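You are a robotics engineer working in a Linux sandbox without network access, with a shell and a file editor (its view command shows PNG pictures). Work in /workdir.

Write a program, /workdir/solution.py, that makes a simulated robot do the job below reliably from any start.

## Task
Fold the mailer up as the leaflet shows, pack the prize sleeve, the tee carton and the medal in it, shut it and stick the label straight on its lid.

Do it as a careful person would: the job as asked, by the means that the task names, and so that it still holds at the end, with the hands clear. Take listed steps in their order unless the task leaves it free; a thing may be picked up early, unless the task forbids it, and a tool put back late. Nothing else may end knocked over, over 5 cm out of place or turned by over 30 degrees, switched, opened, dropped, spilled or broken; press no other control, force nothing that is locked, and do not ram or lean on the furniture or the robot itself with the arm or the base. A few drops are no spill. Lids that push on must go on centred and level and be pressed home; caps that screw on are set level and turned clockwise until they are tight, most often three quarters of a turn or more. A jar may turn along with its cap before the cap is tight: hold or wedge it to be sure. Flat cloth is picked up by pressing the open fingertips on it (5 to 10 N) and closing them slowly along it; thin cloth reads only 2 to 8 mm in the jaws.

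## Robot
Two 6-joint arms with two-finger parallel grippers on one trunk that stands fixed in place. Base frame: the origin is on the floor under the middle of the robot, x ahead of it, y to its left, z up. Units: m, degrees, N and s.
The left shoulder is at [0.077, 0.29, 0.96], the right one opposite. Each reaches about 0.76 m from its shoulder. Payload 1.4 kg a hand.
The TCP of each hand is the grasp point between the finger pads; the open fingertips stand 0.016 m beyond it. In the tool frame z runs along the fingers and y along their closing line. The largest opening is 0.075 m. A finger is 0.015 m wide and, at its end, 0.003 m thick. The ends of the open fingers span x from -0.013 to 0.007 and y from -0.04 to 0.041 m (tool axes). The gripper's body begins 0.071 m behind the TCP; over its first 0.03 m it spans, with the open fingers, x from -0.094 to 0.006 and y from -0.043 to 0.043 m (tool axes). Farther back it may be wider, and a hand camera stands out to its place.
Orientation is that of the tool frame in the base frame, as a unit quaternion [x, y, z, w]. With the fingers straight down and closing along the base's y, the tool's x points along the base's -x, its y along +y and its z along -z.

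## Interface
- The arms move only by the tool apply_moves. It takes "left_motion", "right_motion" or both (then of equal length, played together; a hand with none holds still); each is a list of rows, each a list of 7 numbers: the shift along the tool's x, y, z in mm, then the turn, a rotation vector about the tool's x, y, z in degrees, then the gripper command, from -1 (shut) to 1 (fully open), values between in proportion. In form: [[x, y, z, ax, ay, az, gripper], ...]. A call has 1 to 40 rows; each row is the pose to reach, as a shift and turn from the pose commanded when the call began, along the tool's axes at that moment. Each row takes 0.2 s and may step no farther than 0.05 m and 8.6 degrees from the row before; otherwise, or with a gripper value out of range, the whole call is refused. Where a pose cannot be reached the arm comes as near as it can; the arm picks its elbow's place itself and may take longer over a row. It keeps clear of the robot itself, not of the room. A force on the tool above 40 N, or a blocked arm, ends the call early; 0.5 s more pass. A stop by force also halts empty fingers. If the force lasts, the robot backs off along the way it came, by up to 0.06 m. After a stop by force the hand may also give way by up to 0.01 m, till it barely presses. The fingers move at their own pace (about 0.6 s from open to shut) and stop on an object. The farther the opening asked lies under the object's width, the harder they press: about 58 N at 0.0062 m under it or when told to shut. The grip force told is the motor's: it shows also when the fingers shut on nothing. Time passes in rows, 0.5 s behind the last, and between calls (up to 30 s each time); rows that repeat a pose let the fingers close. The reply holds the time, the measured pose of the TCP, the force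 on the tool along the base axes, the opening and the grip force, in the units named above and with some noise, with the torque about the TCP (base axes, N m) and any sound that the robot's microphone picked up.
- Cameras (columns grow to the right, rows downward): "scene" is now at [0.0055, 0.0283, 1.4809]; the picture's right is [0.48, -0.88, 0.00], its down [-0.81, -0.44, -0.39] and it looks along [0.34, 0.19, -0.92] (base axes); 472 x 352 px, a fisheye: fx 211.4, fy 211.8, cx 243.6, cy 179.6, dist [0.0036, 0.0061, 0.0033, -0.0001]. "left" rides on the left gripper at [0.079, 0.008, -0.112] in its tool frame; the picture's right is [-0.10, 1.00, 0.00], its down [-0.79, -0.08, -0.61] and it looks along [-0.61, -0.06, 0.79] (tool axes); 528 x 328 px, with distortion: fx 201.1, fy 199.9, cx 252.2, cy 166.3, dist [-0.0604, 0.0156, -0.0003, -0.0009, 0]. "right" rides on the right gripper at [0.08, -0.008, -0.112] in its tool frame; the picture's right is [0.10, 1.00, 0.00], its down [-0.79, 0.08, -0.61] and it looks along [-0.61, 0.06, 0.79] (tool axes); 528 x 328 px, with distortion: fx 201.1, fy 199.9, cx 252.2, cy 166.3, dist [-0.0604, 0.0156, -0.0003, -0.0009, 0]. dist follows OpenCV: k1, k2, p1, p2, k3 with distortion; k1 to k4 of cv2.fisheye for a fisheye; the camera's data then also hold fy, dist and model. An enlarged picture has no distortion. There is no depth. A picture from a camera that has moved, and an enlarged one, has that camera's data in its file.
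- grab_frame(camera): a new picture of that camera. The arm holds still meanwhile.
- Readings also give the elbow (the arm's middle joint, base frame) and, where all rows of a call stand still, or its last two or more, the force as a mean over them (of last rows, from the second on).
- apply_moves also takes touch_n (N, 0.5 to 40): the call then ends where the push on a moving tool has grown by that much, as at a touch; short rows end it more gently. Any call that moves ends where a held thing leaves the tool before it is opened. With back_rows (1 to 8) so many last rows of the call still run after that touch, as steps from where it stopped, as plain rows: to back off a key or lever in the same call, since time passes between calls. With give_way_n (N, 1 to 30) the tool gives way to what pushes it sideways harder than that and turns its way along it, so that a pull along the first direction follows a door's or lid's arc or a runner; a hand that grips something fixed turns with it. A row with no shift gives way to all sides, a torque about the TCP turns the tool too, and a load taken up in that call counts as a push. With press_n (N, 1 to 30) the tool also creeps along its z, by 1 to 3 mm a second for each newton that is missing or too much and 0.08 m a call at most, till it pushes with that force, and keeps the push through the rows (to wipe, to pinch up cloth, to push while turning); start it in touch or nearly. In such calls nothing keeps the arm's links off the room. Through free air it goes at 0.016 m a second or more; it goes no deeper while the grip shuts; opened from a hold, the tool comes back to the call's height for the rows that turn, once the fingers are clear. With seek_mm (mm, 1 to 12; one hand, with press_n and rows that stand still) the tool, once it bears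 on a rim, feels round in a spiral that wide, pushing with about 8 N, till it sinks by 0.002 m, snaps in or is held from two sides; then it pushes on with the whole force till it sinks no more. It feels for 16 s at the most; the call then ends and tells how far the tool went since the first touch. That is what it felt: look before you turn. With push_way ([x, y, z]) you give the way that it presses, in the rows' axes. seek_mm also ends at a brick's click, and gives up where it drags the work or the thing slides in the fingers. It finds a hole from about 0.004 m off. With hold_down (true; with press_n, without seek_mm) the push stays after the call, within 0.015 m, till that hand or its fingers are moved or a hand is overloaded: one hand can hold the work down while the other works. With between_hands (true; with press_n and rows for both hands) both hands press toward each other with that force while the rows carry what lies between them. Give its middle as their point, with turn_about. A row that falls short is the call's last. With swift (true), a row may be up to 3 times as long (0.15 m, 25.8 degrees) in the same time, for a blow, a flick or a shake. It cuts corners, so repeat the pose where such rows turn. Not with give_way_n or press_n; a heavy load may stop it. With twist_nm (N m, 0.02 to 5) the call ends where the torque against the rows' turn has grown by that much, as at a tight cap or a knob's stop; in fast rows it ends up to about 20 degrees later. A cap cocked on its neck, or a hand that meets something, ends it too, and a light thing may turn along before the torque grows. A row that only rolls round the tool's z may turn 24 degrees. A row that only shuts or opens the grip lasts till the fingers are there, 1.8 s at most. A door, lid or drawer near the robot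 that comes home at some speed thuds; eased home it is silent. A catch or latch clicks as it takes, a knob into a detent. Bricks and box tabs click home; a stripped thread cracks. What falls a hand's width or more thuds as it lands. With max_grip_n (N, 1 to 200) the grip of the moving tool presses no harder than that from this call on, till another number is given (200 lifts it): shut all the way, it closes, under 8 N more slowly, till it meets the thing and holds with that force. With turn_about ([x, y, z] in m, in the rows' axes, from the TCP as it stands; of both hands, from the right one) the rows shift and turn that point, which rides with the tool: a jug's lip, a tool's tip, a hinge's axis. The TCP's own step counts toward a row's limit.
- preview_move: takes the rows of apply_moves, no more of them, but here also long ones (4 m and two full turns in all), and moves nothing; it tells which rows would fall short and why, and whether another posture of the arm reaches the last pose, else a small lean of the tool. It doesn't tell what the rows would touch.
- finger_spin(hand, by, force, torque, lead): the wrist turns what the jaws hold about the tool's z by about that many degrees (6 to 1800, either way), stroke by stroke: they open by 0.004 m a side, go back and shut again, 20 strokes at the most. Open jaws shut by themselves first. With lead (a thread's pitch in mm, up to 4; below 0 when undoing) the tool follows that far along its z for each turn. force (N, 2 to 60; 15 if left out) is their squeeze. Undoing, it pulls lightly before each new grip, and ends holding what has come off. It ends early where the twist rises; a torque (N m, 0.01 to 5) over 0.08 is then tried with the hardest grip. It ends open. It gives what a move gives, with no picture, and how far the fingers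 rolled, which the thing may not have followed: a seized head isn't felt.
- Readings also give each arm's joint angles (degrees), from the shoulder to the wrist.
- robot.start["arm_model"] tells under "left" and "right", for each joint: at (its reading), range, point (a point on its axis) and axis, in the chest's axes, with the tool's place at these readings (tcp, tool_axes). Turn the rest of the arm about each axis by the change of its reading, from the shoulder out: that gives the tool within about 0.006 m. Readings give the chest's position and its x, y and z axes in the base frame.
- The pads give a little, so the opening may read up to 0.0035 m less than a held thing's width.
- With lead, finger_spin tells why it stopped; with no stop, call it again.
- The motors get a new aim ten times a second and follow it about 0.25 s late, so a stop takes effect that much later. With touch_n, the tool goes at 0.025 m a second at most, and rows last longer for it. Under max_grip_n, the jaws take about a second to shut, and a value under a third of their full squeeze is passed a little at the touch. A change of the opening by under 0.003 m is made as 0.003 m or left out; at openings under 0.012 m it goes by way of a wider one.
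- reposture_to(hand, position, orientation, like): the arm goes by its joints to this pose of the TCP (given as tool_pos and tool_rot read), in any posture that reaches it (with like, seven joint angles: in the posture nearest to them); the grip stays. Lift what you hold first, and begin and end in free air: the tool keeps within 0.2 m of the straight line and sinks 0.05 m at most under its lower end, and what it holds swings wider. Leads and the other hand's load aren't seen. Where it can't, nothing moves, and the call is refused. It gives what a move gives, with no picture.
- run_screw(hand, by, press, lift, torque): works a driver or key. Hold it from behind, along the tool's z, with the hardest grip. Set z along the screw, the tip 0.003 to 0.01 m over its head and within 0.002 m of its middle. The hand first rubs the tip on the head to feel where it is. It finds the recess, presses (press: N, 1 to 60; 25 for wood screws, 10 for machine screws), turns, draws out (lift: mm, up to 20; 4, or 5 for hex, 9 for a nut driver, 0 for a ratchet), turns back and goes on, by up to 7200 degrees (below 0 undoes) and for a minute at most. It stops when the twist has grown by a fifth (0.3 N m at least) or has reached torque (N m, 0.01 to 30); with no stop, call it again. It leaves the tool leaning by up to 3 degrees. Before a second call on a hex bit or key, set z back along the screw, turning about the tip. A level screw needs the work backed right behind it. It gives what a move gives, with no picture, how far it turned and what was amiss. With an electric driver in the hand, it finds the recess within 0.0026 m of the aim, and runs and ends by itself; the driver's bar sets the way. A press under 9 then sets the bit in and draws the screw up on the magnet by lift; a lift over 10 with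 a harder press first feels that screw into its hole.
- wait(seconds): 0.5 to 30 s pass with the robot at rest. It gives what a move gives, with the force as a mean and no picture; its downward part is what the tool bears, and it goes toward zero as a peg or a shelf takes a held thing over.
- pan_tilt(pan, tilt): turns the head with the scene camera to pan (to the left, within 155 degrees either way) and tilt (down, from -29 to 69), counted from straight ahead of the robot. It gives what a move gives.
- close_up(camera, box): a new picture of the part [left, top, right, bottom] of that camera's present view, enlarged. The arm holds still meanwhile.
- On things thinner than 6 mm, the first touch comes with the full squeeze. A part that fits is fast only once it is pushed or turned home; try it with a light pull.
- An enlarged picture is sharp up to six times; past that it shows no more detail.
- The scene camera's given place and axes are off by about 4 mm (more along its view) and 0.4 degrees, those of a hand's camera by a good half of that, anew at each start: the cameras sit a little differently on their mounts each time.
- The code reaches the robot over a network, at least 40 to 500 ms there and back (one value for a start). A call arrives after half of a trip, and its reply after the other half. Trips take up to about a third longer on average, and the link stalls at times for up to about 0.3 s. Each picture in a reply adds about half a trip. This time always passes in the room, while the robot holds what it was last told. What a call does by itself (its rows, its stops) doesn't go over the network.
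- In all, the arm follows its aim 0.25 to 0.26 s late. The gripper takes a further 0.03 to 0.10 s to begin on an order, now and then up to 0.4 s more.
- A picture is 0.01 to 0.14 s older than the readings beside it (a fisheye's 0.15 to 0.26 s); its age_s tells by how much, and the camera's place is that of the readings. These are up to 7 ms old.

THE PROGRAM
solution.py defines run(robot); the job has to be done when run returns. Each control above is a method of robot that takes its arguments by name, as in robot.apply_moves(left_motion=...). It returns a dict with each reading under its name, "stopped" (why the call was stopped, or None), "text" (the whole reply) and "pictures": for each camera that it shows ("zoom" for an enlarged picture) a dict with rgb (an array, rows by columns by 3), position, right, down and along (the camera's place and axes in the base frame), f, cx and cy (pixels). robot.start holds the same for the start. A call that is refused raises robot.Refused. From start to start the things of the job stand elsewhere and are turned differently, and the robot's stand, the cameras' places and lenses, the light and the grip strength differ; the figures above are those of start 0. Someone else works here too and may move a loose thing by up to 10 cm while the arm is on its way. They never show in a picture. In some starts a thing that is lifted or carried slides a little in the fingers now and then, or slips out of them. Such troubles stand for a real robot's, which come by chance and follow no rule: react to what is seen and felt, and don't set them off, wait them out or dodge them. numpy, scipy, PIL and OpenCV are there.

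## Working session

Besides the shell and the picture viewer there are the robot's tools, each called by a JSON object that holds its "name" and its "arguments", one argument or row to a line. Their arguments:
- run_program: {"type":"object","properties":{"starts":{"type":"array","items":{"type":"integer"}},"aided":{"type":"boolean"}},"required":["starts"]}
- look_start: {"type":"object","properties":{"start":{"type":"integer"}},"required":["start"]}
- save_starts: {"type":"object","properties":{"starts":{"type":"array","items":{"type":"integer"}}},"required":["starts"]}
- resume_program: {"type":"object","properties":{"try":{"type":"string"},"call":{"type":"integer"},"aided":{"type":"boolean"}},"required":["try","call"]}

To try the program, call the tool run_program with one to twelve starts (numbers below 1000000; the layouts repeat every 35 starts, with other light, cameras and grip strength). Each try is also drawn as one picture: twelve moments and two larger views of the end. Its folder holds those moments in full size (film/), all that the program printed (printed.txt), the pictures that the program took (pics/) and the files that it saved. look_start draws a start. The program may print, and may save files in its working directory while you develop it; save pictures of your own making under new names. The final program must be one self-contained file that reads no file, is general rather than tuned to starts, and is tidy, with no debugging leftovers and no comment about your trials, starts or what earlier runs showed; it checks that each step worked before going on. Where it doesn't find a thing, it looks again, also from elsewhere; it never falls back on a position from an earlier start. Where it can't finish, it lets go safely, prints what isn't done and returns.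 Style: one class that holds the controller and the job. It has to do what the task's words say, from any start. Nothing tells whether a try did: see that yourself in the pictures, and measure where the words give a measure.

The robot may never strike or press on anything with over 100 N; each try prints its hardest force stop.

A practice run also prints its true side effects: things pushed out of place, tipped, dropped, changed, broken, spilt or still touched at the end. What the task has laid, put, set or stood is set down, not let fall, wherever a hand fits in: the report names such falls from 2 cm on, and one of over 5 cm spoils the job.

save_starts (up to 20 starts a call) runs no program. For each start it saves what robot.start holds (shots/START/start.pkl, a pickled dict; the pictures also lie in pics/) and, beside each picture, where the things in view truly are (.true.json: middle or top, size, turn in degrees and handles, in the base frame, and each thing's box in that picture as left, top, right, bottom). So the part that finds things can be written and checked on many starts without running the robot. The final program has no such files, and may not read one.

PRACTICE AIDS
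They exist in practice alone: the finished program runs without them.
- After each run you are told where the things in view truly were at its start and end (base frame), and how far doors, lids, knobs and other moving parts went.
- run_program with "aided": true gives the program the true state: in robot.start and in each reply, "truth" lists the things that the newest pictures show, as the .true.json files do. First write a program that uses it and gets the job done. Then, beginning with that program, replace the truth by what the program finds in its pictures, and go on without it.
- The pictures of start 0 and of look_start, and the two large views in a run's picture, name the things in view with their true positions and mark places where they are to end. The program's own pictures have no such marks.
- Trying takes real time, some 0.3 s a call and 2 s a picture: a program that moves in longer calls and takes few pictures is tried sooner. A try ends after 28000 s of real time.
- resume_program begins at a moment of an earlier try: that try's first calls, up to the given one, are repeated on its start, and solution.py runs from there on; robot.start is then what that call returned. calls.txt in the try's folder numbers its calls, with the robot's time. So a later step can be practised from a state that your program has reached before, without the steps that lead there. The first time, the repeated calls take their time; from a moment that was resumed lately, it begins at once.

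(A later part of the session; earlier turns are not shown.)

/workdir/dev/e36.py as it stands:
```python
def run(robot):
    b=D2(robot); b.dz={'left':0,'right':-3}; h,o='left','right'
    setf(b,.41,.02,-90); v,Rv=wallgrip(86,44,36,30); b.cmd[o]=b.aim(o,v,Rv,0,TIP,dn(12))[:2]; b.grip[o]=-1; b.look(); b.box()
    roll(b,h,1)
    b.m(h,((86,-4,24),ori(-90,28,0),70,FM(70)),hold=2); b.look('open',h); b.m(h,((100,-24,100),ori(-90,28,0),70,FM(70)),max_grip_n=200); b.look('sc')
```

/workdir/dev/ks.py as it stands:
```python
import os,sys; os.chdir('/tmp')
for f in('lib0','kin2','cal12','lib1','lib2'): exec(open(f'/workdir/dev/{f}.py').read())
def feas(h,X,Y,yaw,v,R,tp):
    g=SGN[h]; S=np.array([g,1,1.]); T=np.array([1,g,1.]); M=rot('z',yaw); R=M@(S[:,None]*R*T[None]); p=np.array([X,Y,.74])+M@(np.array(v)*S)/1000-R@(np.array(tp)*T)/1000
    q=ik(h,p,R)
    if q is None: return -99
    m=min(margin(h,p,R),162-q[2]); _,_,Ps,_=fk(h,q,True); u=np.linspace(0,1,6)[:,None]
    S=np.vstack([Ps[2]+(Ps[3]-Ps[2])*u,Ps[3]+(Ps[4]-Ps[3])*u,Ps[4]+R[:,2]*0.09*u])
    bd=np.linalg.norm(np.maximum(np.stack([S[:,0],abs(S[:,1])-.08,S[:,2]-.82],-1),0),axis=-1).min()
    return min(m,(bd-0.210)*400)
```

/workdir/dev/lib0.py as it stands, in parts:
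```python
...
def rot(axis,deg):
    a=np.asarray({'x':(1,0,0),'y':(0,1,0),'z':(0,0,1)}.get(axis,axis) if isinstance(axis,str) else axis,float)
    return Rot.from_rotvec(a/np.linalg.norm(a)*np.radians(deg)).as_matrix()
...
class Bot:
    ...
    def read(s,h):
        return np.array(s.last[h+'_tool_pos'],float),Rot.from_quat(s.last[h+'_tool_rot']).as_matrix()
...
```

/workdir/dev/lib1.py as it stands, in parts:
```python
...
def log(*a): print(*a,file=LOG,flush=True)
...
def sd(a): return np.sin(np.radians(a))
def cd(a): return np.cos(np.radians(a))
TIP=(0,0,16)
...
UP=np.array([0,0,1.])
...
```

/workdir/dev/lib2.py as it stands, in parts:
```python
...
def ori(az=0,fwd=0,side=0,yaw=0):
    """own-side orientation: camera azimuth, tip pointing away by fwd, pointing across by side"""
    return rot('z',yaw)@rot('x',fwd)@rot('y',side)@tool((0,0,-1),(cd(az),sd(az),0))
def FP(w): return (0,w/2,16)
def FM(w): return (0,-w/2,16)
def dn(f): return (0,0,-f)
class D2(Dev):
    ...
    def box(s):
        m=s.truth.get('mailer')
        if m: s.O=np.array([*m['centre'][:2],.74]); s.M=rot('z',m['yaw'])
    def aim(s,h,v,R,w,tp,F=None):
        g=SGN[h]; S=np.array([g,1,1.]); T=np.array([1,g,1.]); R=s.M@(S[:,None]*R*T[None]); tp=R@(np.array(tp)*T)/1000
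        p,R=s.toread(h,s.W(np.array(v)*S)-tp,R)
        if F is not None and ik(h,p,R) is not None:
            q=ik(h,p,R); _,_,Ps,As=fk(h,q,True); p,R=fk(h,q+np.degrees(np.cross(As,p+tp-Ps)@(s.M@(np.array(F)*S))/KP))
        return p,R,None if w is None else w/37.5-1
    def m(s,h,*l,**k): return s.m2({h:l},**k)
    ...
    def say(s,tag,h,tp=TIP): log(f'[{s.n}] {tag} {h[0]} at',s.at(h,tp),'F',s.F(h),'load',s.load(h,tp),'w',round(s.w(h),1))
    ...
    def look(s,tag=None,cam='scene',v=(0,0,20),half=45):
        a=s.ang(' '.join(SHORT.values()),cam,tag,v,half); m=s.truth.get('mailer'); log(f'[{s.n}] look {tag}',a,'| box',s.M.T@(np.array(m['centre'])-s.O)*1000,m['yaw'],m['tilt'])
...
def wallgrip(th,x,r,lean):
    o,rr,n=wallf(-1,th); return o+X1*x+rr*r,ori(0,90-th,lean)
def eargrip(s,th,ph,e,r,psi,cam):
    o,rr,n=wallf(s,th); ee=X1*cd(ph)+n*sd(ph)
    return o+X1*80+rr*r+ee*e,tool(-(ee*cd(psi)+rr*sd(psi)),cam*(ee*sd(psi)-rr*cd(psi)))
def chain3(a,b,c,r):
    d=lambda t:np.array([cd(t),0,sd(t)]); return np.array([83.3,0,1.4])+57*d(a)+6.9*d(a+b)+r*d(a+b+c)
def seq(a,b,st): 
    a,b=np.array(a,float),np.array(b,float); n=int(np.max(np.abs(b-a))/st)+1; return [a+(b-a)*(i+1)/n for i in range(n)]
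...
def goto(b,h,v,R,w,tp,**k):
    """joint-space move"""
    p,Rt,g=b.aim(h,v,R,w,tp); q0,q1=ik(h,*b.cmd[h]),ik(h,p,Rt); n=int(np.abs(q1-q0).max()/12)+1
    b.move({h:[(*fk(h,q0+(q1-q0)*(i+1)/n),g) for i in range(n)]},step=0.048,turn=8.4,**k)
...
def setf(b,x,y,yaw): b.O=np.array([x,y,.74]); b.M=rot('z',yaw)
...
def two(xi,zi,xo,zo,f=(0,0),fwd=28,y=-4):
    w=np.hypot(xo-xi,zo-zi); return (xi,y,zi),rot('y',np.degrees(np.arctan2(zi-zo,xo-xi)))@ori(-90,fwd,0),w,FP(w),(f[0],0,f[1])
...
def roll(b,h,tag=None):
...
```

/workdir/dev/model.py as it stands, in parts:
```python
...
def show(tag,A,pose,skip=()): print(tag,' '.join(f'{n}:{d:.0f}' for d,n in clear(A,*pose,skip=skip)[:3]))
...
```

```bash
cd /workdir; dev/lg 4 480
```

```text
[2] look None F=84.4 B=75.3 Li=13.8 Lfe=83.2 Lw=-14.1 Rfe=84.1 Rbe=81.2 | box [-6.  6.  2.] -89.0 0
[4] up l at [65.2 -6.  79.2] F [ 1.5 -0.7  3. ] load [-4.2  1.8 -7.4] w 34.3
[5] look up F=84.4 Lo=90.5 Lt=15.9 Li=32.3 Lfe=90.1 Lbe=90.2 Lw=-14.1 Rfe=84.1 Rbe=81.2 | box [0. 0. 1.] -89.0 0
want (np.float64(59.99650383987923), -4, np.float64(61.82443609853719))
[6] roll l at [59.9 -5.4 66. ] F [ 1.5 -0.8  7.4] load [ -5.7   2.7 -12. ] w 28.6
[7] look b93 F=84.3 Lo=91.2 Lt=41.9 Li=34.4 Lfe=101.3 Lbe=93.6 Lw=-14.1 Rfe=84.1 Rbe=81.2 | box [0. 0. 1.] -89.0 0
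want (np.float64(62.582168317631975), -4, np.float64(47.34690042979357))
[8] roll l at [61.2 -5.7 53.6] F [ 2.2 -0.8  6.1] load [ -6.    2.5 -12.2] w 24.3
[9] look b130 F=84.3 B=75.5 Lo=91.1 Lt=66.6 Li=49.0 Lfe=99.5 Lbe=97.3 Lw=-14.1 Rfe=84.1 Rbe=81.2 | box [0. 0. 1.] -89.0 0
want (np.float64(54.920357309426436), -4, np.float64(37.17338012826512))
[10] roll l at [52.2 -5.2 44.4] F [ 2.4 -1.2  5.1] load [-5.8  2.3 -9.6] w 31.8
[11] look b137 F=84.3 B=75.6 Lo=90.7 Lt=71.8 Li=54.1 Lfe=93.7 Lbe=98.3 Lw=-14.1 Rfe=84.1 Rbe=81.2 | box [0. 0. 1.] -89.0 0
   ! stopped in row 6 (left hand): the held thing left the tool; the commanded pose is now the measured one
want (np.float64(62.369521721033706), -4, np.float64(27.641004702758767))
[13] roll l at [59.3 -3.3 37.2] F [ 4.7 -1.8  7.6] load [-6.   2.9 -9.9] w 21.7
[14] look b158 F=84.5 B=75.7 Lo=90.4 Lt=67.0 Li=84.6 Lfe=90.1 Lbe=94.7 Lw=-14.1 Rfe=84.1 Rbe=81.2 | box [2. 1. 2.] -89.0 0
want (np.float64(70.00759636276766), -4, np.float64(23.18599839389482))
[15] roll l at [64.  -2.5 31.7] F [ 5.4 -2.1  6.9] load [-3.4  1.8 -7.7] w 15.4
[16] look b172 F=84.6 B=75.8 Lo=90.4 Lt=63.1 Li=103.1 Lfe=89.9 Lbe=92.5 Lw=-14.1 Rfe=84.1 Rbe=81.2 | box [2. 1. 1.] -90.0 0
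[17] shut l at [76.4 -1.9 28.9] F [ 0.3 -1.   4.9] load [-0.1  1.6 -7.7] w 9.0
[18] look shut F=84.6 B=76.2 Lo=90.1 Lt=63.7 Li=114.9 Lfe=89.5 Lbe=90.0 Lw=-14.1 Rfe=84.1 Rbe=81.2 | box [2. 1. 1.] -90.0 0
[20] look open F=84.7 B=76.4 Lo=79.9 Lt=37.6 Li=63.0 Lfe=87.6 Lbe=86.2 Rfe=84.1 Rbe=81.2 | box [2. 1. 2.] -89.0 0
[22] look sc F=84.7 Lo=51.9 Lt=37.5 Li=62.8 Lfe=83.2 Lbe=81.7 Lw=-14.1 Rfe=84.1 Rbe=81.2 | box [2. 1. 2.] -89.0 0
```

View /workdir/t.png

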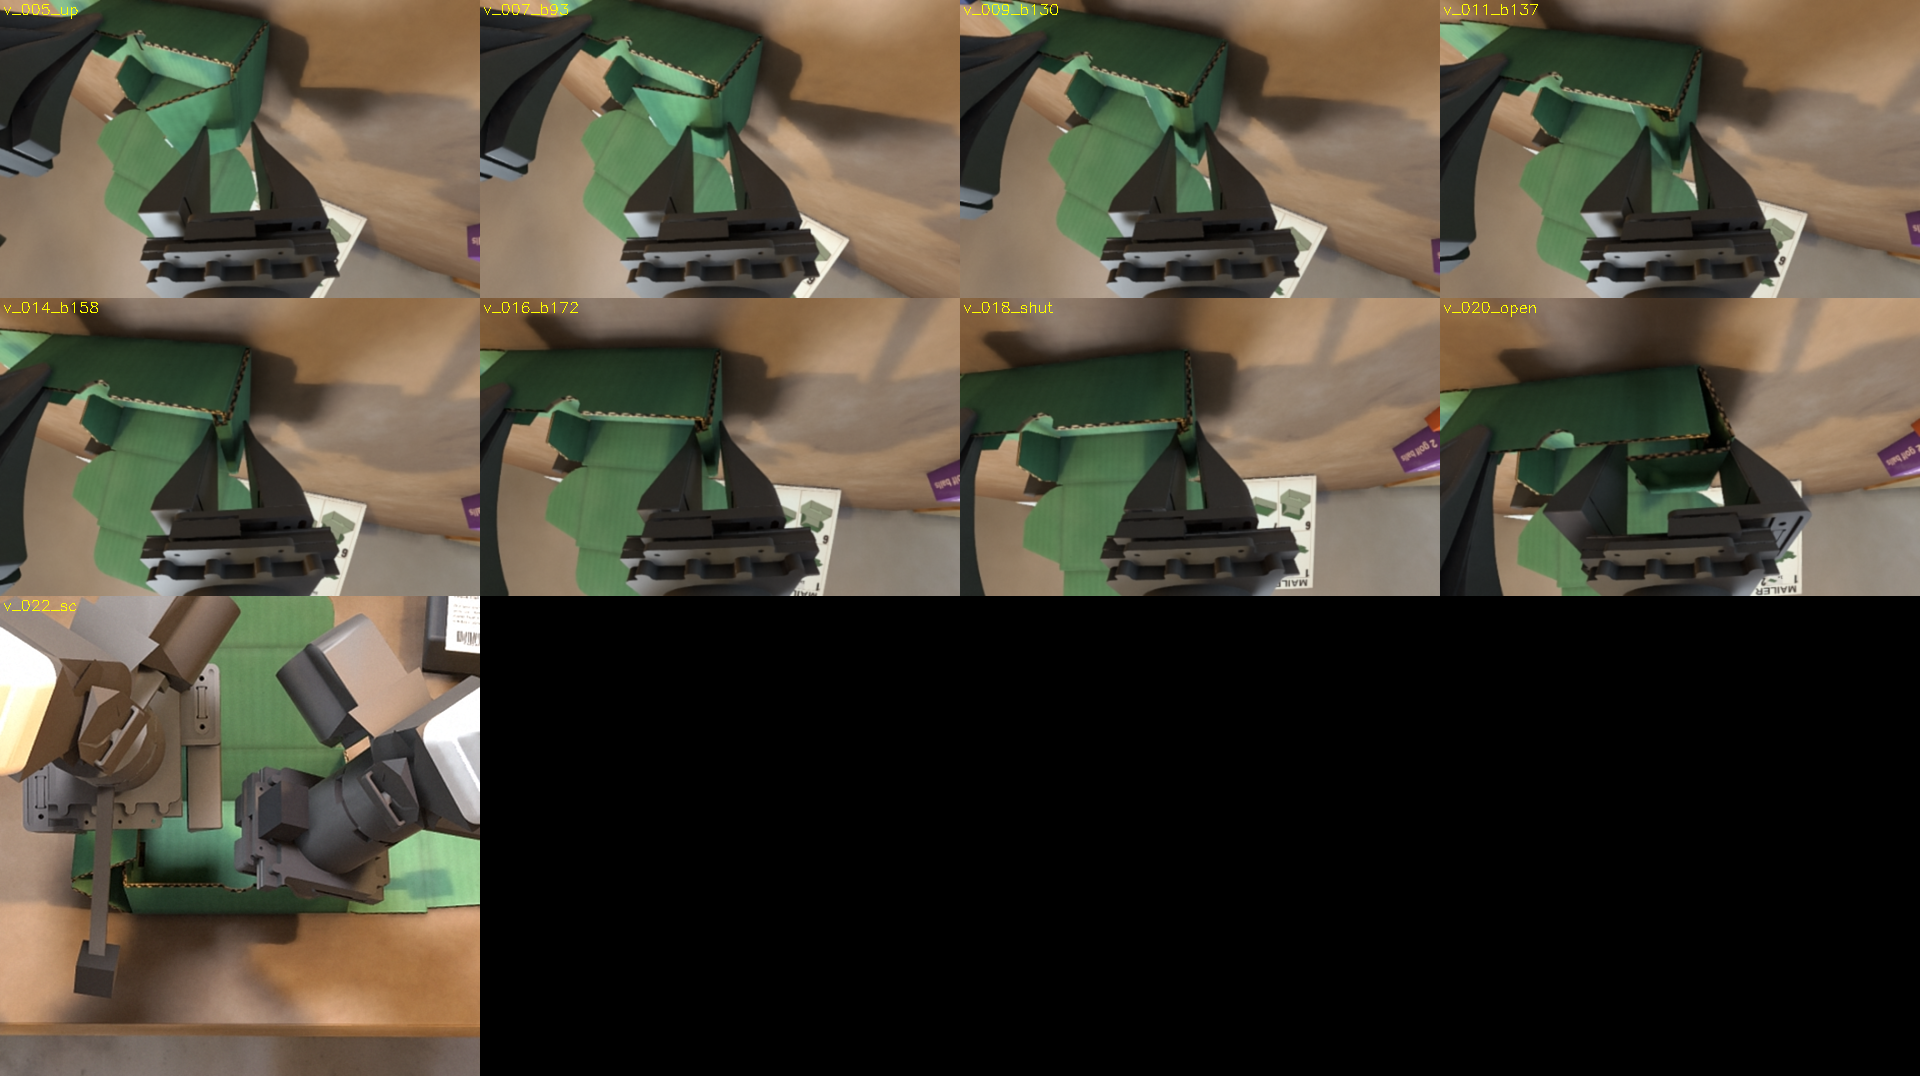

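```bash
cd /workdir; cat >> dev/lib2.py <<'E'
def die(xi,zi,be,fx,fz,xo=85.3,fwd=28): return two(xi,zi,xo,zi-(xo-xi)*np.tan(np.radians(be)),(fx,fz),fwd)
def roll2(b,h,tag=None):
    def beh(a,t,c,r,ln,w,f):
        T=a+t+c; n=np.array([-sd(T),0,cd(T)]); return chain3(a,t,c,r)-n*np.interp(T,[120,200],[5,1.5])-Y1*4,rot('y',ln)@ori(-90,28,0),w,FP(w),n*f
    K=[(20,1,15,33,45,52,0),(35,1,15,33,45,52,0),(60,3,16,28,35,48,1.3),(88,8,20,20,30,40,2.2),(90,30,25,16,36,30,5)]
    v0,R0,w,tp,_=beh(*K[0]); b.m(h,(v0+[45,0,60],R0,w,tp),(v0+[35,0,10],R0,w,tp),(v0,R0,w,tp),hold=1)
    b.m(h,*[beh(*k) for k0,k1 in zip(K,K[1:]) for k in seq(k0,k1,8)],hold=1); b.say('up',h,FP(b.w(h))); b.look(tag and 'up',h)
    K=[(68,72,40,-2,-4),(68,62,38,-2,-11),(68,50,25,-2,-16),(68,36,12,-2,-16),(68,22,3,-2,-14),(73,14,0,-1,-12)]
    for k0,k1 in zip(K,K[1:]):
        b.m(h,*[die(*k) for k in seq(k0,k1,3)],hold=2,step=0.01,turn=3); log('want',k1); b.say('roll',h,FP(b.w(h))); b.look(tag and f'b{k1[1]}',h)
    b.m(h,((80,-4,14),ori(-90,28,0),0,TIP,dn(10)),hold=5,max_grip_n=20); b.say('shut',h); b.look(tag and 'shut',h)
E
sed 's/roll(b,h,1)/roll2(b,h,1)/' dev/e36.py > dev/e37.py; dev/mk e37; python3 dev/dry.py 12 .41 .02 -90; grep -E 'NO IK|LIMIT' /tmp/log.txt
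```

```text
calls 21 time 28
```

{"name": "resume_program", "arguments": {
  "try": "049_start12",
  "call": 268,
  "aided": true
}}

```text
start 12: the program ran to its end; ended at 534 s after 21 calls; force stops 0; side effects: pz box front is still touched; picture: runs/051_start12/film.png
truly, at the start (base frame, m): mailer middle [0.384, 0.056, 0.741], turned -91.0 degrees; prize sleeve middle [0.609, 0.286, 0.761], turned -170.0 degrees; mailer inside top [0.388, 0.056, 0.743], turned -91.0 degrees; tee carton middle [0.455, 0.383, 0.749], turned 111.0 degrees; medal middle [0.355, -0.209, 0.749], turned -172.0 degrees; label middle [0.602, -0.17, 0.804], turned -97.0 degrees; mailer right front ear middle [0.307, -0.044, 0.741], turned to -0.0 degrees (shut 90.0, open 0.0); mailer right outer wall middle [0.383, -0.056, 0.741], turned to -0.0 degrees (shut 90.0, open 0.0); mailer right wall top middle [0.383, -0.088, 0.741], turned to -0.0 degrees (shut 90.0, open 0.0); mailer front wall middle [0.307, 0.057, 0.741], turned to 0.0 degrees (shut 90.0, open 0.0); mailer right inner wall middle [0.382, -0.119, 0.741], turned to -0.0 degrees (shut 90.0, open 0.0); mailer right back ear middle [0.459, -0.046, 0.741], turned to 0.0 degrees (shut 90.0, open 0.0); mailer left front ear middle [0.309, 0.158, 0.741], turned to -0.0 degrees (shut 90.0, open 0.0); mailer back wall middle [0.462, 0.055, 0.741], turned to -0.0 degrees (shut 90.0, open 0.0); mailer left outer wall middle [0.385, 0.168, 0.741], turned to -0.0 degrees (shut 90.0, open 0.0); mailer right lid wing middle [0.537, -0.038, 0.741], turned to 0.0 degrees (shut 90.0, open 0.0)
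truly, at the end (base frame, m): mailer middle [0.416, 0.025, 0.742], turned -89.0 degrees; prize sleeve middle [0.525, 0.44, 0.761], turned -160.0 degrees; mailer inside top [0.42, 0.025, 0.743], turned -89.0 degrees; tee carton middle [0.443, 0.406, 0.749], turned 116.0 degrees; medal middle [0.355, -0.209, 0.749], turned -172.0 degrees; label middle [0.602, -0.17, 0.804], turned -97.0 degrees; mailer right front ear middle [0.386, -0.057, 0.77], turned to 84.1 degrees (shut 90.0, open 0.0); mailer front wall middle [0.364, 0.025, 0.77], turned to 84.3 degrees (shut 90.0, open 0.0); mailer left inner wall middle [0.415, 0.134, 0.82], turned to 21.2 degrees (shut 90.0, open 0.0); mailer left wall top middle [0.415, 0.143, 0.791], turned to 35.4 degrees (shut 90.0, open 0.0); mailer left front ear middle [0.385, 0.108, 0.77], turned to 83.2 degrees (shut 90.0, open 0.0); mailer right outer wall middle [0.417, -0.087, 0.742], turned to 0.7 degrees (shut 90.0, open 0.0); mailer right back ear middle [0.453, -0.057, 0.773], turned to 81.2 degrees (shut 90.0, open 0.0); mailer left outer wall middle [0.415, 0.126, 0.764], turned to 52.9 degrees (shut 90.0, open 0.0); mailer left back ear middle [0.451, 0.109, 0.773], turned to 81.7 degrees (shut 90.0, open 0.0); mailer left lid wing middle [0.496, 0.118, 0.841], turned to -14.1 degrees (shut 90.0, open 0.0)
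truly, parts that move: mailer right front ear turns from 90 (shut) to 0 (open) degrees: -0 at the start, -0 to 84.1 on the way, 84.1 at the end; mailer right outer wall turns from 90 (shut) to 0 (open) degrees: -0 at the start, -0 to 0.7 on the way, 0.7 at the end; mailer right wall top turns from 90 (shut) to 0 (open) degrees: -0 at the start, -0 to 0.1 on the way, 0.1 at the end; mailer front wall turns from 90 (shut) to 0 (open) degrees: 0 at the start, 0 to 84.4 on the way, 84.3 at the end; mailer right inner wall turns from 90 (shut) to 0 (open) degrees: -0 at the start, -0 to -0 on the way, -0 at the end; mailer right back ear turns from 90 (shut) to 0 (open) degrees: 0 at the start, 0 to 81.2 on the way, 81.2 at the end; mailer left front ear turns from 90 (shut) to 0 (open) degrees: -0 at the start, -0 to 126.8 on the way, 83.2 at the end; mailer back wall turns from 90 (shut) to 0 (open) degrees: -0 at the start, -0 to 75.6 on the way, 75.6 at the end
```

```bash
cd /workdir; dev/lg 4 400
```

```text
[2] look None F=84.4 B=75.3 Li=13.8 Lfe=83.2 Lw=-14.1 Rfe=84.1 Rbe=81.2 | box [-6.  6.  2.] -89.0 0
[4] up l at [68.1 -5.7 79.4] F [ 1.6 -0.2  3.4] load [-4.1  1.4 -5.4] w 29.8
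[5] look up F=84.4 Lo=90.4 Lt=13.4 Li=29.5 Lfe=90.1 Lbe=90.1 Lw=-14.1 Rfe=84.1 Rbe=81.2 | box [0. 0. 1.] -89.0 0
want (68, 62, 38, -2, -11)
[6] roll l at [66.9 -5.6 68.9] F [ 2.2 -1.7 15.4] load [ -5.5   2.8 -15.5] w 22.1
[7] look b62 F=84.3 Lo=90.9 Lt=28.6 Li=33.1 Lfe=96.2 Lbe=92.0 Lw=-14.1 Rfe=84.1 Rbe=81.2 | box [0. 0. 1.] -89.0 0
want (68, 50, 25, -2, -16)
[8] roll l at [65.1 -7.5 62.2] F [ 4.5 -4.2 23.3] load [ -7.2   5.1 -26.1] w 19.1
[9] look b50 F=84.1 Lo=92.7 Lt=40.3 Li=34.4 Lfe=126.5 Lbe=100.0 Lw=-14.1 Rfe=84.1 Rbe=81.2 | box [0. 0. 1.] -89.0 0
want (68, 36, 12, -2, -16)
[10] roll l at [63.2 -8.  54.7] F [ 3.9 -7.3 30.5] load [ -7.   7. -31.] w 19.1
[11] look b36 F=84.1 Lo=92.8 Lt=55.2 Li=33.9 Lfe=126.8 Lbe=100.1 Lw=-14.1 Rfe=84.1 Rbe=81.2 | box [0. 0. 1.] -89.0 0
want (68, 22, 3, -2, -14)
[12] roll l at [62.5 -7.3 51.4] F [ 5.1 -9.8 32.1] load [ -6.5   9.5 -35. ] w 18.9
[13] look b22 F=84.1 Lo=92.7 Lt=65.4 Li=34.9 Lfe=125.5 Lbe=102.0 Lw=-14.1 Rfe=84.1 Rbe=81.2 | box [0. 0. 1.] -89.0 0
want (73, 14, 0, -1, -12)
[14] roll l at [66.8 -6.4 50.3] F [  4.1 -10.2  34.6] load [ -5.1  11.3 -37. ] w 14.5
[15] look b14 F=84.1 Lo=92.6 Lt=66.9 Li=43.4 Lfe=123.9 Lbe=103.1 Lw=-14.1 Rfe=84.1 Rbe=81.2 | box [0. 0. 1.] -89.0 0
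[16] shut l at [74.5 -5.7 50.3] F [  3.4 -10.5  32.1] load [ -3.2  11.5 -34.8] w 14.4
[17] look shut F=84.1 Lo=92.5 Lt=67.1 Li=43.5 Lfe=122.8 Lbe=103.0 Lw=-14.1 Rfe=84.1 Rbe=81.2 | box [0. 0. 1.] -89.0 0
[19] look open F=84.2 B=75.6 Lo=55.2 Lt=39.6 Li=23.7 Lfe=83.2 Lbe=81.7 Rfe=84.1 Rbe=81.2 | box [ 1. -0.  1.] -89.0 0
[21] look sc F=84.3 Lo=52.9 Lt=35.4 Li=21.2 Lfe=83.2 Lbe=81.7 Lw=-14.1 Rfe=84.1 Rbe=81.2 | box [ 1. -0.  2.] -89.0 0
```

```bash
cd /workdir; tail -22 runs/047_start12/log.txt | cut -c1-200; cat > dev/e38.py <<'E'
def run(robot):
    b=D2(robot); b.dz={'left':0,'right':-3}; h,o='left','right'
    setf(b,.41,.02,-90); v,Rv=wallgrip(86,44,36,30); b.cmd[o]=b.aim(o,v,Rv,0,TIP,dn(12))[:2]; b.grip[o]=-1; b.look(); b.box()
    b.m(o,(v,Rv,0,TIP),(v,Rv,30,TIP),(v,Rv,30,TIP),(v-Rv[:,2]*40+UP*60,Rv,30,TIP))
    G=lambda th:eargrip(1,th,84,28,28,65,1)
    v,R=G(76); goto(b,o,v+UP*70,R,30,TIP); b.m(o,(v-R[:,2]*30,R,30,TIP),(v,R,30,TIP),(v,R,30,TIP),(v,R,0,TIP),hold=2,max_grip_n=200); b.say('ear',o)
    b.m(o,(*G(84),0,TIP,dn(4)),(*G(90),0,TIP,dn(10)),hold=2); b.look('held',o); b.box()
    roll(b,h,1)
    b.m(h,((86,-4,24),ori(-90,28,0),70,FM(70)),hold=2); b.look('open',h); b.m(h,((100,-24,100),ori(-90,28,0),70,FM(70)),max_grip_n=200); b.look('sc')
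E
dev/mk e38; python3 dev/dry.py 12 .41 .02 -90; grep -E 'NO IK|LIMIT' /tmp/log.txt; cat > /tmp/a.py <<'E'
exec(open('/workdir/dev/model.py').read())
A=dict(F=86,B=90,Lbe=84,Rbe=84,Lfe=84,Rfe=84)
for psi in (38,50,65,80):
  for cam in (1,-1):
    v,R=eargrip(1,88,84,28,28,psi,cam); show(f'{psi} {cam}',A,(v,R,30,TIP),('Rbe',)); print('   ',feas('right',.41,.02,-90,v,R,TIP))
E
python3 /tmp/a.py
```

```text
[40] under l at [96.4 74.1 -0.8] F [2.6 0.2 2.2] load [15.7  0.9  3.5] w 35.7
[41] look under F=87.2 B=-0.0 L=0.0 T=0.0 Lo=-0.0 Lt=0.0 Li=-0.0 Lfe=-10.4 Lbe=11.7 Lw=0.6 | box [15.4 -1.9  2. ] -39.0 0
[42] grip l at [81.6 74.9 17.8] F [-0.  -0.9  2.1] load [16.9  1.1  1. ] w 1.9
[43] look grip F=87.1 B=0.1 L=0.2 T=-0.0 Lo=0.6 Lt=0.6 Li=0.5 Lfe=-10.3 Lbe=34.2 Lw=0.9 Rbe=0.8 | box [24.2 -0.1  2. ] -38.0 0
[44] ear l at [41.3 76.2 31.6] F [-0.6 -0.8  7.6] load [ 4.6 -0.6 -5.3] w 1.9
[45] look ear F=87.1 B=0.1 L=1.1 T=-0.0 Lo=0.6 Lt=0.5 Li=0.5 Lfe=-10.3 Lbe=101.4 Lw=0.9 Rbe=0.8 | box [36.1  4.1  3. ] -36.0 1
[48] look rest F=87.1 B=-0.0 L=0.5 T=-0.0 Lo=0.4 Lt=0.5 Li=0.5 Lfe=-10.3 Lbe=47.7 Lw=0.9 Rbe=0.8 | box [33.   1.7  2. ] -37.0 0
[49] grip l at [82.2 77.3 22.5] F [ 0.9 -1.9  0.5] load [8.1 1.  3.4] w 2.1
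[50] look grip2 F=87.0 B=-0.3 L=1.4 T=0.0 Lo=0.4 Lt=0.5 Li=0.5 Lfe=-10.3 Lbe=62.1 Lw=0.9 | box [10.  5.  4.] -36.0 1
[51] wall l at [83.9 40.6 30.4] F [0.1 1.9 1.6] load [ 7.2 -1.9  8.5] w 2.1
[52] look w60 F=86.8 B=57.2 L=0.6 T=0.0 Lo=0.5 Lt=0.5 Li=0.5 Lfe=-10.3 Lbe=62.6 Lw=0.9 Rbe=0.8 | box [9.4 5.8 2. ] -34.0 0
[55] look c1 F=86.8 B=31.1 L=0.6 T=0.0 Lo=0.4 Lt=0.5 Li=0.5 Lfe=-10.3 Lbe=63.3 Lw=0.9 | box [10.3  7.9  4. ] -68.0 3
[58] look c2 F=86.8 B=45.3 L=0.6 T=0.0 Lo=0.4 Lt=0.5 Li=0.5 Lfe=-10.3 Lbe=64.7 Lw=0.9 Rbe=0.8 | box [2.6 8.6 5. ] -98.0 4
[59] wall l at [101.5  42.1  22.3] F [-0.2  1.5  3.5] load [ 3.9 -5.2 -2.7] w 2.1
[60] look w85 F=86.7 B=83.3 L=-0.6 T=0.0 Lo=0.3 Lt=0.5 Li=0.5 Lfe=-10.3 Lbe=26.6 Lw=-4.7 Rbe=0.8 | box [3.6 2.7 2. ] -99.0 0
[61] wall l at [102.2  41.   20.4] F [-1.4  0.2  4.1] load [ 4.  -4.7 -3.1] w 2.1
[62] look w105 F=86.7 B=104.5 L=0.6 T=0.0 Lo=0.3 Lt=0.5 Li=0.5 Lfe=-10.3 Lbe=0.9 Lw=-28.9 Rbe=0.8 | box [ 5.1 -0.1  2. ] -98.0 1
[63] wall l at [98.9 29.1 20.3] F [ 2.2 -3.4 15.2] load [ 5.2 -6.  -7.9] w 3.4
[64] look w146 F=86.7 B=136.9 L=3.3 T=0.0 Lo=0.3 Lt=0.7 Li=0.5 Lfe=-10.3 Lbe=-0.6 Lw=-25.6 Rbe=-1.4 | box [ 8.4 -1.6  6. ] -98.0 4
[65] look sc F=86.7 B=136.9 L=3.3 T=0.0 Lo=0.3 Lt=0.7 Li=0.5 Lfe=-10.3 Lbe=-0.6 Lw=-25.6 Rbe=-1.4 | box [ 8.4 -1.6  6. ] -98.0 4
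[69] look c3 F=86.6 B=85.2 L=-1.7 T=0.0 Lo=0.2 Lt=0.7 Li=0.5 Lfe=-10.3 Lbe=8.5 Lw=-16.3 Rbe=-1.2 | box [-1. -2.  3.] -98.0 1
[70] look sc F=86.6 B=85.2 L=-1.7 T=0.0 Lo=0.2 Lt=0.7 Li=0.5 Lfe=-10.3 Lbe=8.5 Lw=-16.3 Rbe=-1.2 | box [-1. -2.  3.] -98.0 1
call 3 right margin -13.5 [ 39.5  27.9  47.9 101.5  99.8  35.5]
call 4 right margin -30.1 [ 23.1  24.5  60.8 118.1  96.1 104.7]
call 5 right margin -24.4 [ 23.9  21.4  69.6 112.4  95.8 105.5]
call 6 right margin -12.8 [ 30.4  18.8  87.9 100.8  97.6 111.4]
calls 26 time 39
38 1 f-Rfe:11 f-F:16 f-Ro:22
    32.13420878915963
38 -1 f-F:-13 f-Rfe:3 body-F:11
    -32.77134235795367
50 1 body-T:7 body-L:7 body-Rw:11
    43.389422463906854
50 -1 f-F:-13 f-Rfe:3 body-F:18
    -29.929579759569663
65 1 body-L:-16 body-T:-16 body-Rw:-10
    60.81551330951149
65 -1 cam-T:-11 f-F:2 f-Rfe:5
    -29.38976613334043
80 1 body-T:-23 body-Rw:-16 body-L:-16
    43.47313975873175
80 -1 cam-T:1 f-Rfe:12 cam-L:15
    -31.16899442287462
```

```bash
cd /workdir; sed -i 's/28,28,65,1/28,28,40,1/' dev/e38.py; dev/mk e38
```

```text
(no output)
```

{"name": "resume_program", "arguments": {
  "try": "049_start12",
  "call": 268,
  "aided": true
}}

```text
start 12: the program ran to its end; ended at 546 s after 26 calls; force stops 0; side effects: pz box right back ear is still touched; picture: runs/052_start12/film.png
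truly, at the start (base frame, m): mailer middle [0.384, 0.056, 0.741], turned -91.0 degrees; prize sleeve middle [0.609, 0.286, 0.761], turned -170.0 degrees; mailer inside top [0.388, 0.056, 0.743], turned -91.0 degrees; tee carton middle [0.455, 0.383, 0.749], turned 111.0 degrees; medal middle [0.355, -0.209, 0.749], turned -172.0 degrees; label middle [0.602, -0.17, 0.804], turned -97.0 degrees; mailer right front ear middle [0.307, -0.044, 0.741], turned to -0.0 degrees (shut 90.0, open 0.0); mailer right outer wall middle [0.383, -0.056, 0.741], turned to -0.0 degrees (shut 90.0, open 0.0); mailer right wall top middle [0.383, -0.088, 0.741], turned to -0.0 degrees (shut 90.0, open 0.0); mailer front wall middle [0.307, 0.057, 0.741], turned to 0.0 degrees (shut 90.0, open 0.0); mailer right inner wall middle [0.382, -0.119, 0.741], turned to -0.0 degrees (shut 90.0, open 0.0); mailer right back ear middle [0.459, -0.046, 0.741], turned to 0.0 degrees (shut 90.0, open 0.0); mailer left front ear middle [0.309, 0.158, 0.741], turned to -0.0 degrees (shut 90.0, open 0.0); mailer back wall middle [0.462, 0.055, 0.741], turned to -0.0 degrees (shut 90.0, open 0.0); mailer left outer wall middle [0.385, 0.168, 0.741], turned to -0.0 degrees (shut 90.0, open 0.0); mailer right lid wing middle [0.537, -0.038, 0.741], turned to 0.0 degrees (shut 90.0, open 0.0)
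truly, at the end (base frame, m): mailer middle [0.419, 0.026, 0.742], turned -89.0 degrees; prize sleeve middle [0.525, 0.44, 0.761], turned -160.0 degrees; mailer inside top [0.423, 0.026, 0.743], turned -89.0 degrees; tee carton middle [0.443, 0.406, 0.749], turned 116.0 degrees; medal middle [0.355, -0.209, 0.749], turned -172.0 degrees; label middle [0.602, -0.17, 0.804], turned -97.0 degrees; mailer right back ear middle [0.449, -0.056, 0.769], turned to 83.5 degrees (shut 90.0, open 0.0); mailer right front ear middle [0.391, -0.057, 0.77], turned to 84.0 degrees (shut 90.0, open 0.0); mailer right outer wall middle [0.422, -0.086, 0.742], turned to 0.8 degrees (shut 90.0, open 0.0); mailer left inner wall middle [0.417, 0.12, 0.81], turned to 34.8 degrees (shut 90.0, open 0.0); mailer right wall top middle [0.423, -0.118, 0.742], turned to 0.1 degrees (shut 90.0, open 0.0); mailer right lid wing middle [0.473, -0.066, 0.846], turned to -1.4 degrees (shut 90.0, open 0.0); mailer left wall top middle [0.417, 0.143, 0.79], turned to 55.8 degrees (shut 90.0, open 0.0); mailer left lid wing middle [0.473, 0.118, 0.846], turned to -14.1 degrees (shut 90.0, open 0.0); mailer left front ear middle [0.387, 0.107, 0.771], turned to 83.2 degrees (shut 90.0, open 0.0); mailer back wall middle [0.469, 0.027, 0.77], turned to 89.5 degrees (shut 90.0, open 0.0)
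truly, parts that move: mailer right front ear turns from 90 (shut) to 0 (open) degrees: -0 at the start, -0 to 84.1 on the way, 84 at the end; mailer right outer wall turns from 90 (shut) to 0 (open) degrees: -0 at the start, -0 to 1.1 on the way, 0.8 at the end; mailer right wall top turns from 90 (shut) to 0 (open) degrees: -0 at the start, -0 to 0.1 on the way, 0.1 at the end; mailer front wall turns from 90 (shut) to 0 (open) degrees: 0 at the start, 0 to 85.1 on the way, 85.1 at the end; mailer right inner wall turns from 90 (shut) to 0 (open) degrees: -0 at the start, -0 to 0.1 on the way, 0.1 at the end; mailer right back ear turns from 90 (shut) to 0 (open) degrees: 0 at the start, 0 to 83.5 on the way, 83.5 at the end; mailer left front ear turns from 90 (shut) to 0 (open) degrees: -0 at the start, -0 to 90.1 on the way, 83.2 at the end; mailer back wall turns from 90 (shut) to 0 (open) degrees: -0 at the start, -0 to 89.5 on the way, 89.5 at the end
```

```bash
cd /workdir; dev/lg 4 400
```

```text
[2] look None F=84.4 B=75.3 Li=13.8 Lfe=83.2 Lw=-14.1 Rfe=84.1 Rbe=81.2 | box [-6.  6.  2.] -89.0 0
[5] ear r at [81.9 26.3 38.4] F [-0.  -0.9  0.1] load [-0.4  1.7 -2.8] w 1.9
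[7] look held F=82.8 B=88.8 Li=13.8 Rfe=84.0 Rbe=81.7 | box [-3.9  5.1  3. ] -90.0 1
[9] up l at [66.8 -8.1 76.6] F [ 1.1 -0.6  3.6] load [-4.2  1.9 -7.2] w 33.0
[10] look up Lo=90.4 Lt=17.4 Li=31.6 Lfe=90.1 Lbe=90.0 Lw=-14.1 Rfe=84.0 Rbe=82.0 | box [ 1. -2.  1.] -89.0 0
want (np.float64(59.99650383987923), -4, np.float64(61.82443609853719))
[11] roll l at [58.8 -7.9 60.5] F [-0.5  0.2  2.7] load [-2.8  0.9 -7.7] w 30.1
[12] look b93 Lo=90.1 Lt=60.5 Li=31.8 Lfe=89.6 Lbe=89.6 Rfe=84.0 Rbe=82.0 | box [ 1. -2.  1.] -89.0 0
want (np.float64(62.582168317631975), -4, np.float64(47.34690042979357))
[13] roll l at [60.7 -8.2 49.7] F [ 2.3 -0.7  5.3] load [ -4.8   1.8 -10.5] w 24.6
[14] look b130 Lo=90.4 Lt=89.6 Li=31.6 Lfe=90.0 Lbe=90.0 Lw=-14.1 Rfe=84.0 Rbe=82.1 | box [ 1. -2.  1.] -89.0 0
want (np.float64(54.920357309426436), -4, np.float64(37.17338012826512))
[15] roll l at [50.5 -7.5 42.7] F [ 1.2 -0.8  4.5] load [-5.3  2.4 -8.4] w 32.3
[16] look b137 Lo=90.4 Lt=91.4 Li=33.6 Lfe=90.0 Lbe=90.0 Lw=-14.1 Rfe=84.0 Rbe=82.1 | box [ 1. -2.  1.] -89.0 0
want (np.float64(62.369521721033706), -4, np.float64(27.641004702758767))
[17] roll l at [57.4 -7.2 36. ] F [ 3.6 -2.9  4.7] load [-5.7  3.5 -9.9] w 22.1
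[18] look b158 Lo=90.4 Lt=93.2 Li=57.1 Lfe=90.0 Lbe=90.0 Lw=-14.1 Rfe=84.0 Rbe=82.7 | box [ 3. -2.  1.] -89.0 0
want (np.float64(70.00759636276766), -4, np.float64(23.18599839389482))
[19] roll l at [61.  -5.9 32. ] F [ 3.5 -2.4  5.6] load [-3.1  2.9 -9.2] w 17.4
[20] look b172 Lo=89.7 Lt=94.9 Li=65.6 Lfe=89.4 Lbe=89.4 Lw=-14.1 Rfe=84.0 Rbe=82.9 | box [ 4. -1.  1.] -89.0 0
[21] shut l at [71.8 -5.2 31.1] F [ 1.2 -3.6  7.8] load [ 0.8  2.8 -9. ] w 17.1
[22] look shut Lo=89.3 Lt=96.2 Li=64.4 Lfe=89.3 Lbe=89.4 Lw=-14.1 Rfe=84.0 Rbe=82.9 | box [ 4. -1.  1.] -89.0 0
[24] look open F=85.1 Lo=78.1 Lt=56.1 Li=34.9 Lfe=87.4 Lbe=88.3 Rfe=84.0 Rbe=82.7 | box [ 4. -0.  2.] -89.0 0
[26] look sc B=89.5 Lt=55.8 Li=34.8 Lfe=83.2 Lw=-14.1 Rfe=84.0 Rbe=83.5 | box [ 4. -2.  2.] -89.0 0
```

```bash
cd /workdir; cat >> dev/lib2.py <<'E'
def roll3(b,h,tag=None):
    def beh(a,t,c,r,ln,w,f):
        T=a+t+c; n=np.array([-sd(T),0,cd(T)]); return chain3(a,t,c,r)-n*np.interp(T,[120,200],[5,1.5])-Y1*4,rot('y',ln)@ori(-90,28,0),w,FP(w),n*f
    K=[(20,1,15,33,45,52,0),(35,1,15,33,45,52,0),(60,3,16,28,35,48,1.3),(88,8,20,22,28,42,2.2),(90,35,25,20,28,37,5)]
    v0,R0,w,tp,_=beh(*K[0]); b.m(h,(v0+[45,0,60],R0,w,tp),(v0+[35,0,10],R0,w,tp),(v0,R0,w,tp),hold=1)
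    b.m(h,*[beh(*k) for k0,k1 in zip(K,K[1:]) for k in seq(k0,k1,8)],hold=1); b.say('up',h,FP(b.w(h))); b.look(tag and 'up',h)
    K=[(57,72,30,-2,-3),(56,58,27,-2,-6),(54,42,18,-2,-7),(52,26,8,-2,-9),(52,11,0,-2,-9),(53,10,-6,-1,-4)]
    for k0,k1 in zip(K,K[1:]):
        b.m(h,*[die(*k,xo=87) for k in seq(k0,k1,4)],hold=2,step=0.01,turn=3); log('want',k1); b.say('roll',h,FP(b.w(h))); b.look(tag and f'b{k1[1]}',h)
    R=lambda ln:rot('y',ln)@ori(-90,28,0)
    for w in (22,15,11):
        b.m(h,((86,-4,11),R(-6),w,FM(w),(0,0,-1)),hold=2,max_grip_n=40); b.say('close',h,FP(b.w(h))); b.look(tag and f'c{w}',h)
    b.m(h,((80,-4,11),R(-6),0,TIP),hold=4,max_grip_n=30); b.say('shut',h); b.look(tag and 'shut',h)
    for ln in (-12,-18):
        b.m(h,((77,-4,11),R(ln),0,TIP,dn(4)),hold=2); b.say('lean',h); b.look(tag and f'l{-ln}',h)
E
sed -i 's/roll(b,h,1)/roll3(b,h,1)/' dev/e38.py; dev/mk e38; cat runs/052_start12/calls.txt | tail -27 | cut -c1-80 | head -12
```

```text
268 508.9 s grab_frame
269 509.2 s grab_frame
270 509.4 s close_up
271 512.2 s apply_moves
272 515.6 s apply_moves
273 518.2 s apply_moves
274 520.1 s apply_moves
275 520.2 s grab_frame
276 522.6 s apply_moves
277 526.8 s apply_moves
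278 527.0 s grab_frame
279 530.5 s apply_moves
```

{"name": "resume_program", "arguments": {
  "try": "049_start12",
  "call": 268,
  "aided": true
}}

```text
start 12: the program ran to its end; ended at 551 s after 36 calls; force stops 0; side effects: pz box right back ear is still touched; picture: runs/053_start12/film.png
truly, at the start (base frame, m): mailer middle [0.384, 0.056, 0.741], turned -91.0 degrees; prize sleeve middle [0.609, 0.286, 0.761], turned -170.0 degrees; mailer inside top [0.388, 0.056, 0.743], turned -91.0 degrees; tee carton middle [0.455, 0.383, 0.749], turned 111.0 degrees; medal middle [0.355, -0.209, 0.749], turned -172.0 degrees; label middle [0.602, -0.17, 0.804], turned -97.0 degrees; mailer right front ear middle [0.307, -0.044, 0.741], turned to -0.0 degrees (shut 90.0, open 0.0); mailer right outer wall middle [0.383, -0.056, 0.741], turned to -0.0 degrees (shut 90.0, open 0.0); mailer right wall top middle [0.383, -0.088, 0.741], turned to -0.0 degrees (shut 90.0, open 0.0); mailer front wall middle [0.307, 0.057, 0.741], turned to 0.0 degrees (shut 90.0, open 0.0); mailer right inner wall middle [0.382, -0.119, 0.741], turned to -0.0 degrees (shut 90.0, open 0.0); mailer right back ear middle [0.459, -0.046, 0.741], turned to 0.0 degrees (shut 90.0, open 0.0); mailer left front ear middle [0.309, 0.158, 0.741], turned to -0.0 degrees (shut 90.0, open 0.0); mailer back wall middle [0.462, 0.055, 0.741], turned to -0.0 degrees (shut 90.0, open 0.0); mailer left outer wall middle [0.385, 0.168, 0.741], turned to -0.0 degrees (shut 90.0, open 0.0); mailer right lid wing middle [0.537, -0.038, 0.741], turned to 0.0 degrees (shut 90.0, open 0.0)
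truly, at the end (base frame, m): mailer middle [0.423, 0.022, 0.741], turned -91.0 degrees; prize sleeve middle [0.525, 0.44, 0.761], turned -160.0 degrees; mailer inside top [0.427, 0.022, 0.743], turned -91.0 degrees; tee carton middle [0.443, 0.406, 0.749], turned 116.0 degrees; medal middle [0.355, -0.209, 0.749], turned -172.0 degrees; label middle [0.602, -0.17, 0.804], turned -97.0 degrees; mailer right back ear middle [0.45, -0.061, 0.769], turned to 82.6 degrees (shut 90.0, open 0.0); mailer right front ear middle [0.392, -0.06, 0.77], turned to 84.0 degrees (shut 90.0, open 0.0); mailer right outer wall middle [0.422, -0.09, 0.742], turned to 0.9 degrees (shut 90.0, open 0.0); mailer left wall top middle [0.424, 0.102, 0.799], turned to 75.5 degrees (shut 90.0, open 0.0); mailer right wall top middle [0.421, -0.122, 0.742], turned to 0.0 degrees (shut 90.0, open 0.0); mailer right lid wing middle [0.473, -0.071, 0.846], turned to -1.4 degrees (shut 90.0, open 0.0); mailer left front ear middle [0.394, 0.102, 0.77], turned to 89.4 degrees (shut 90.0, open 0.0); mailer left inner wall middle [0.424, 0.098, 0.773], turned to 103.6 degrees (shut 90.0, open 0.0); mailer left outer wall middle [0.425, 0.105, 0.77], turned to 89.7 degrees (shut 90.0, open 0.0); mailer left lid wing middle [0.48, 0.113, 0.846], turned to -14.1 degrees (shut 90.0, open 0.0)
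truly, parts that move: mailer right front ear turns from 90 (shut) to 0 (open) degrees: -0 at the start, -0 to 84.1 on the way, 84 at the end; mailer right outer wall turns from 90 (shut) to 0 (open) degrees: -0 at the start, -0 to 4.3 on the way, 0.9 at the end; mailer right wall top turns from 90 (shut) to 0 (open) degrees: -0 at the start, -0 to 0.1 on the way, 0 at the end; mailer front wall turns from 90 (shut) to 0 (open) degrees: 0 at the start, 0 to 85 on the way, 84.7 at the end; mailer right inner wall turns from 90 (shut) to 0 (open) degrees: -0 at the start, -0 to 0.1 on the way, 0.1 at the end; mailer right back ear turns from 90 (shut) to 0 (open) degrees: 0 at the start, 0 to 87.4 on the way, 82.6 at the end; mailer left front ear turns from 90 (shut) to 0 (open) degrees: -0 at the start, -0 to 90.1 on the way, 89.4 at the end; mailer back wall turns from 90 (shut) to 0 (open) degrees: -0 at the start, -0 to 89.6 on the way, 89.6 at the end
```

```bash
cd /workdir; dev/lg 4 400
```

```text
[2] look None F=84.4 B=75.3 Li=13.8 Lfe=83.2 Lw=-14.1 Rfe=84.1 Rbe=81.2 | box [-6.  6.  2.] -89.0 0
[5] ear r at [82.5 25.8 37.8] F [-0.  -0.8  0.4] load [-0.2  1.4 -2.4] w 1.9
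[7] look held F=84.2 B=88.9 Li=13.8 Rfe=84.0 Rbe=81.4 | box [-3.9  5.1  3. ] -90.0 1
[9] up l at [63.1 -7.3 79.8] F [ 1.3 -0.2  2.9] load [-4.2  1.8 -7.4] w 37.9
[10] look up Lo=90.4 Lt=17.2 Li=32.2 Lfe=90.1 Lbe=90.0 Lw=-14.1 Rfe=84.0 Rbe=81.8 | box [ 1. -2.  2.] -89.0 0
want (56, 58, 27, -2, -6)
[11] roll l at [54.6 -7.2 58. ] F [-0.6  0.7  2.4] load [-2.2  0.7 -7.1] w 35.1
[12] look b58 Lo=89.9 Lt=65.9 Li=32.3 Lfe=89.5 Lbe=89.5 Rfe=84.0 Rbe=81.7 | box [ 1. -2.  1.] -89.0 0
want (54, 42, 18, -2, -7)
[13] roll l at [52.8 -9.6 39.9] F [0.4 0.1 3.2] load [-1.8  0.7 -8. ] w 35.1
[14] look b42 F=84.0 Lo=90.1 Lt=93.2 Li=36.8 Lfe=89.6 Lbe=89.6 Rfe=84.0 Rbe=82.0 | box [ 1. -3.  1.] -89.0 0
want (52, 26, 8, -2, -9)
[15] roll l at [ 52.6 -21.1  13. ] F [-1.  -0.6  1.2] load [ 0.1 -0.1 -4.6] w 34.9
[16] look b26 F=84.6 Lo=89.9 Lt=95.2 Li=60.4 Lfe=89.5 Lbe=89.5 Rfe=84.0 Rbe=82.0 | box [ 1. -3.  2.] -89.0 0
want (52, 11, 0, -2, -9)
[17] roll l at [ 51.7 -24.4   0.9] F [ 0.7 -1.3  5. ] load [-0.6  1.5 -7.3] w 34.9
[18] look b11 F=84.9 Lo=89.6 Lt=95.6 Li=62.9 Lfe=89.4 Lbe=89.4 Rfe=84.0 Rbe=82.0 | box [ 1. -3.  1.] -89.0 0
want (53, 10, -6, -1, -4)
[19] roll l at [ 52.4 -15.8   3.6] F [-0.2 -0.7  0.6] load [ 0.3  0.6 -1.7] w 34.3
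[20] look b10 F=85.0 Lo=89.8 Lt=94.9 Li=60.8 Lfe=89.4 Lbe=89.5 Rfe=84.0 Rbe=79.5 | box [-1.  2.  2.] -92.0 0
   ! stopped in row 3 (left hand): the held thing left the tool; the commanded pose is now the measured one
[21] close l at [ 64.3 -13.2   4.9] F [ 0.6 -1.2  1. ] load [-0.  0.  0.] w 21.9
[22] look c22 Lo=90.4 Lt=75.4 Li=93.6 Lfe=90.0 Lbe=90.0 Rfe=84.0 Rbe=80.1 | box [1. 3. 3.] -92.0 1
[23] close l at [ 69.3 -11.8   4.8] F [-0.3 -0.7  0.7] load [0.6 1.  0. ] w 15.3
[24] look c15 F=84.9 Lo=90.4 Lt=69.4 Li=106.6 Lfe=90.0 Lbe=90.0 Rfe=84.0 Rbe=80.4 | box [3. 3. 2.] -92.0 1
[25] close l at [ 72.1 -11.5   5.3] F [-0.9  0.4  0.7] load [ 0.6  1.  -0.2] w 11.2
[26] look c11 F=84.9 Lo=90.4 Lt=68.8 Li=111.2 Lfe=90.0 Lbe=90.0 Rfe=84.0 Rbe=80.8 | box [4. 4. 2.] -92.0 0
[27] shut l at [ 75.9 -10.5   7.6] F [ 0.8 -1.8  1.9] load [1.2 0.8 1.5] w 9.2
[28] look shut F=84.9 Lo=90.4 Lt=67.9 Li=112.1 Lfe=89.9 Lbe=89.9 Rfe=84.0 Rbe=81.2 | box [5. 5. 3.] -92.0 1
[29] lean l at [65.6 -9.  11.5] F [ 4.8 -4.1  4.8] load [ 2.6  0.8 -1.5] w 9.6
[30] look l12 F=84.9 Lo=90.5 Lt=69.0 Li=111.1 Lfe=89.9 Lbe=89.9 Ro=2.7 Rfe=84.0 Rbe=84.1 | box [14.  9.  6.] -91.0 3
[31] lean l at [57.  -7.3 15.4] F [ 5.  -4.   7.6] load [ 3.6  1.8 -2.1] w 10.9
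[32] look l18 F=84.8 Lo=90.5 Lt=72.1 Li=108.0 Lfe=90.0 Lbe=89.9 Ro=4.3 Rfe=84.0 Rbe=87.4 | box [23. 12.  8.] -91.0 4
[34] look open F=84.7 Lo=89.7 Lt=75.0 Li=104.0 Lfe=89.4 Lbe=89.4 Rfe=84.0 Rbe=82.5 | box [8. 2. 1.] -91.0 0
[36] look sc B=89.6 Lo=89.7 Lt=75.4 Li=103.6 Lfe=89.4 Lw=-14.1 Rfe=84.0 Rbe=82.6 | box [8. 2. 1.] -91.0 0
```

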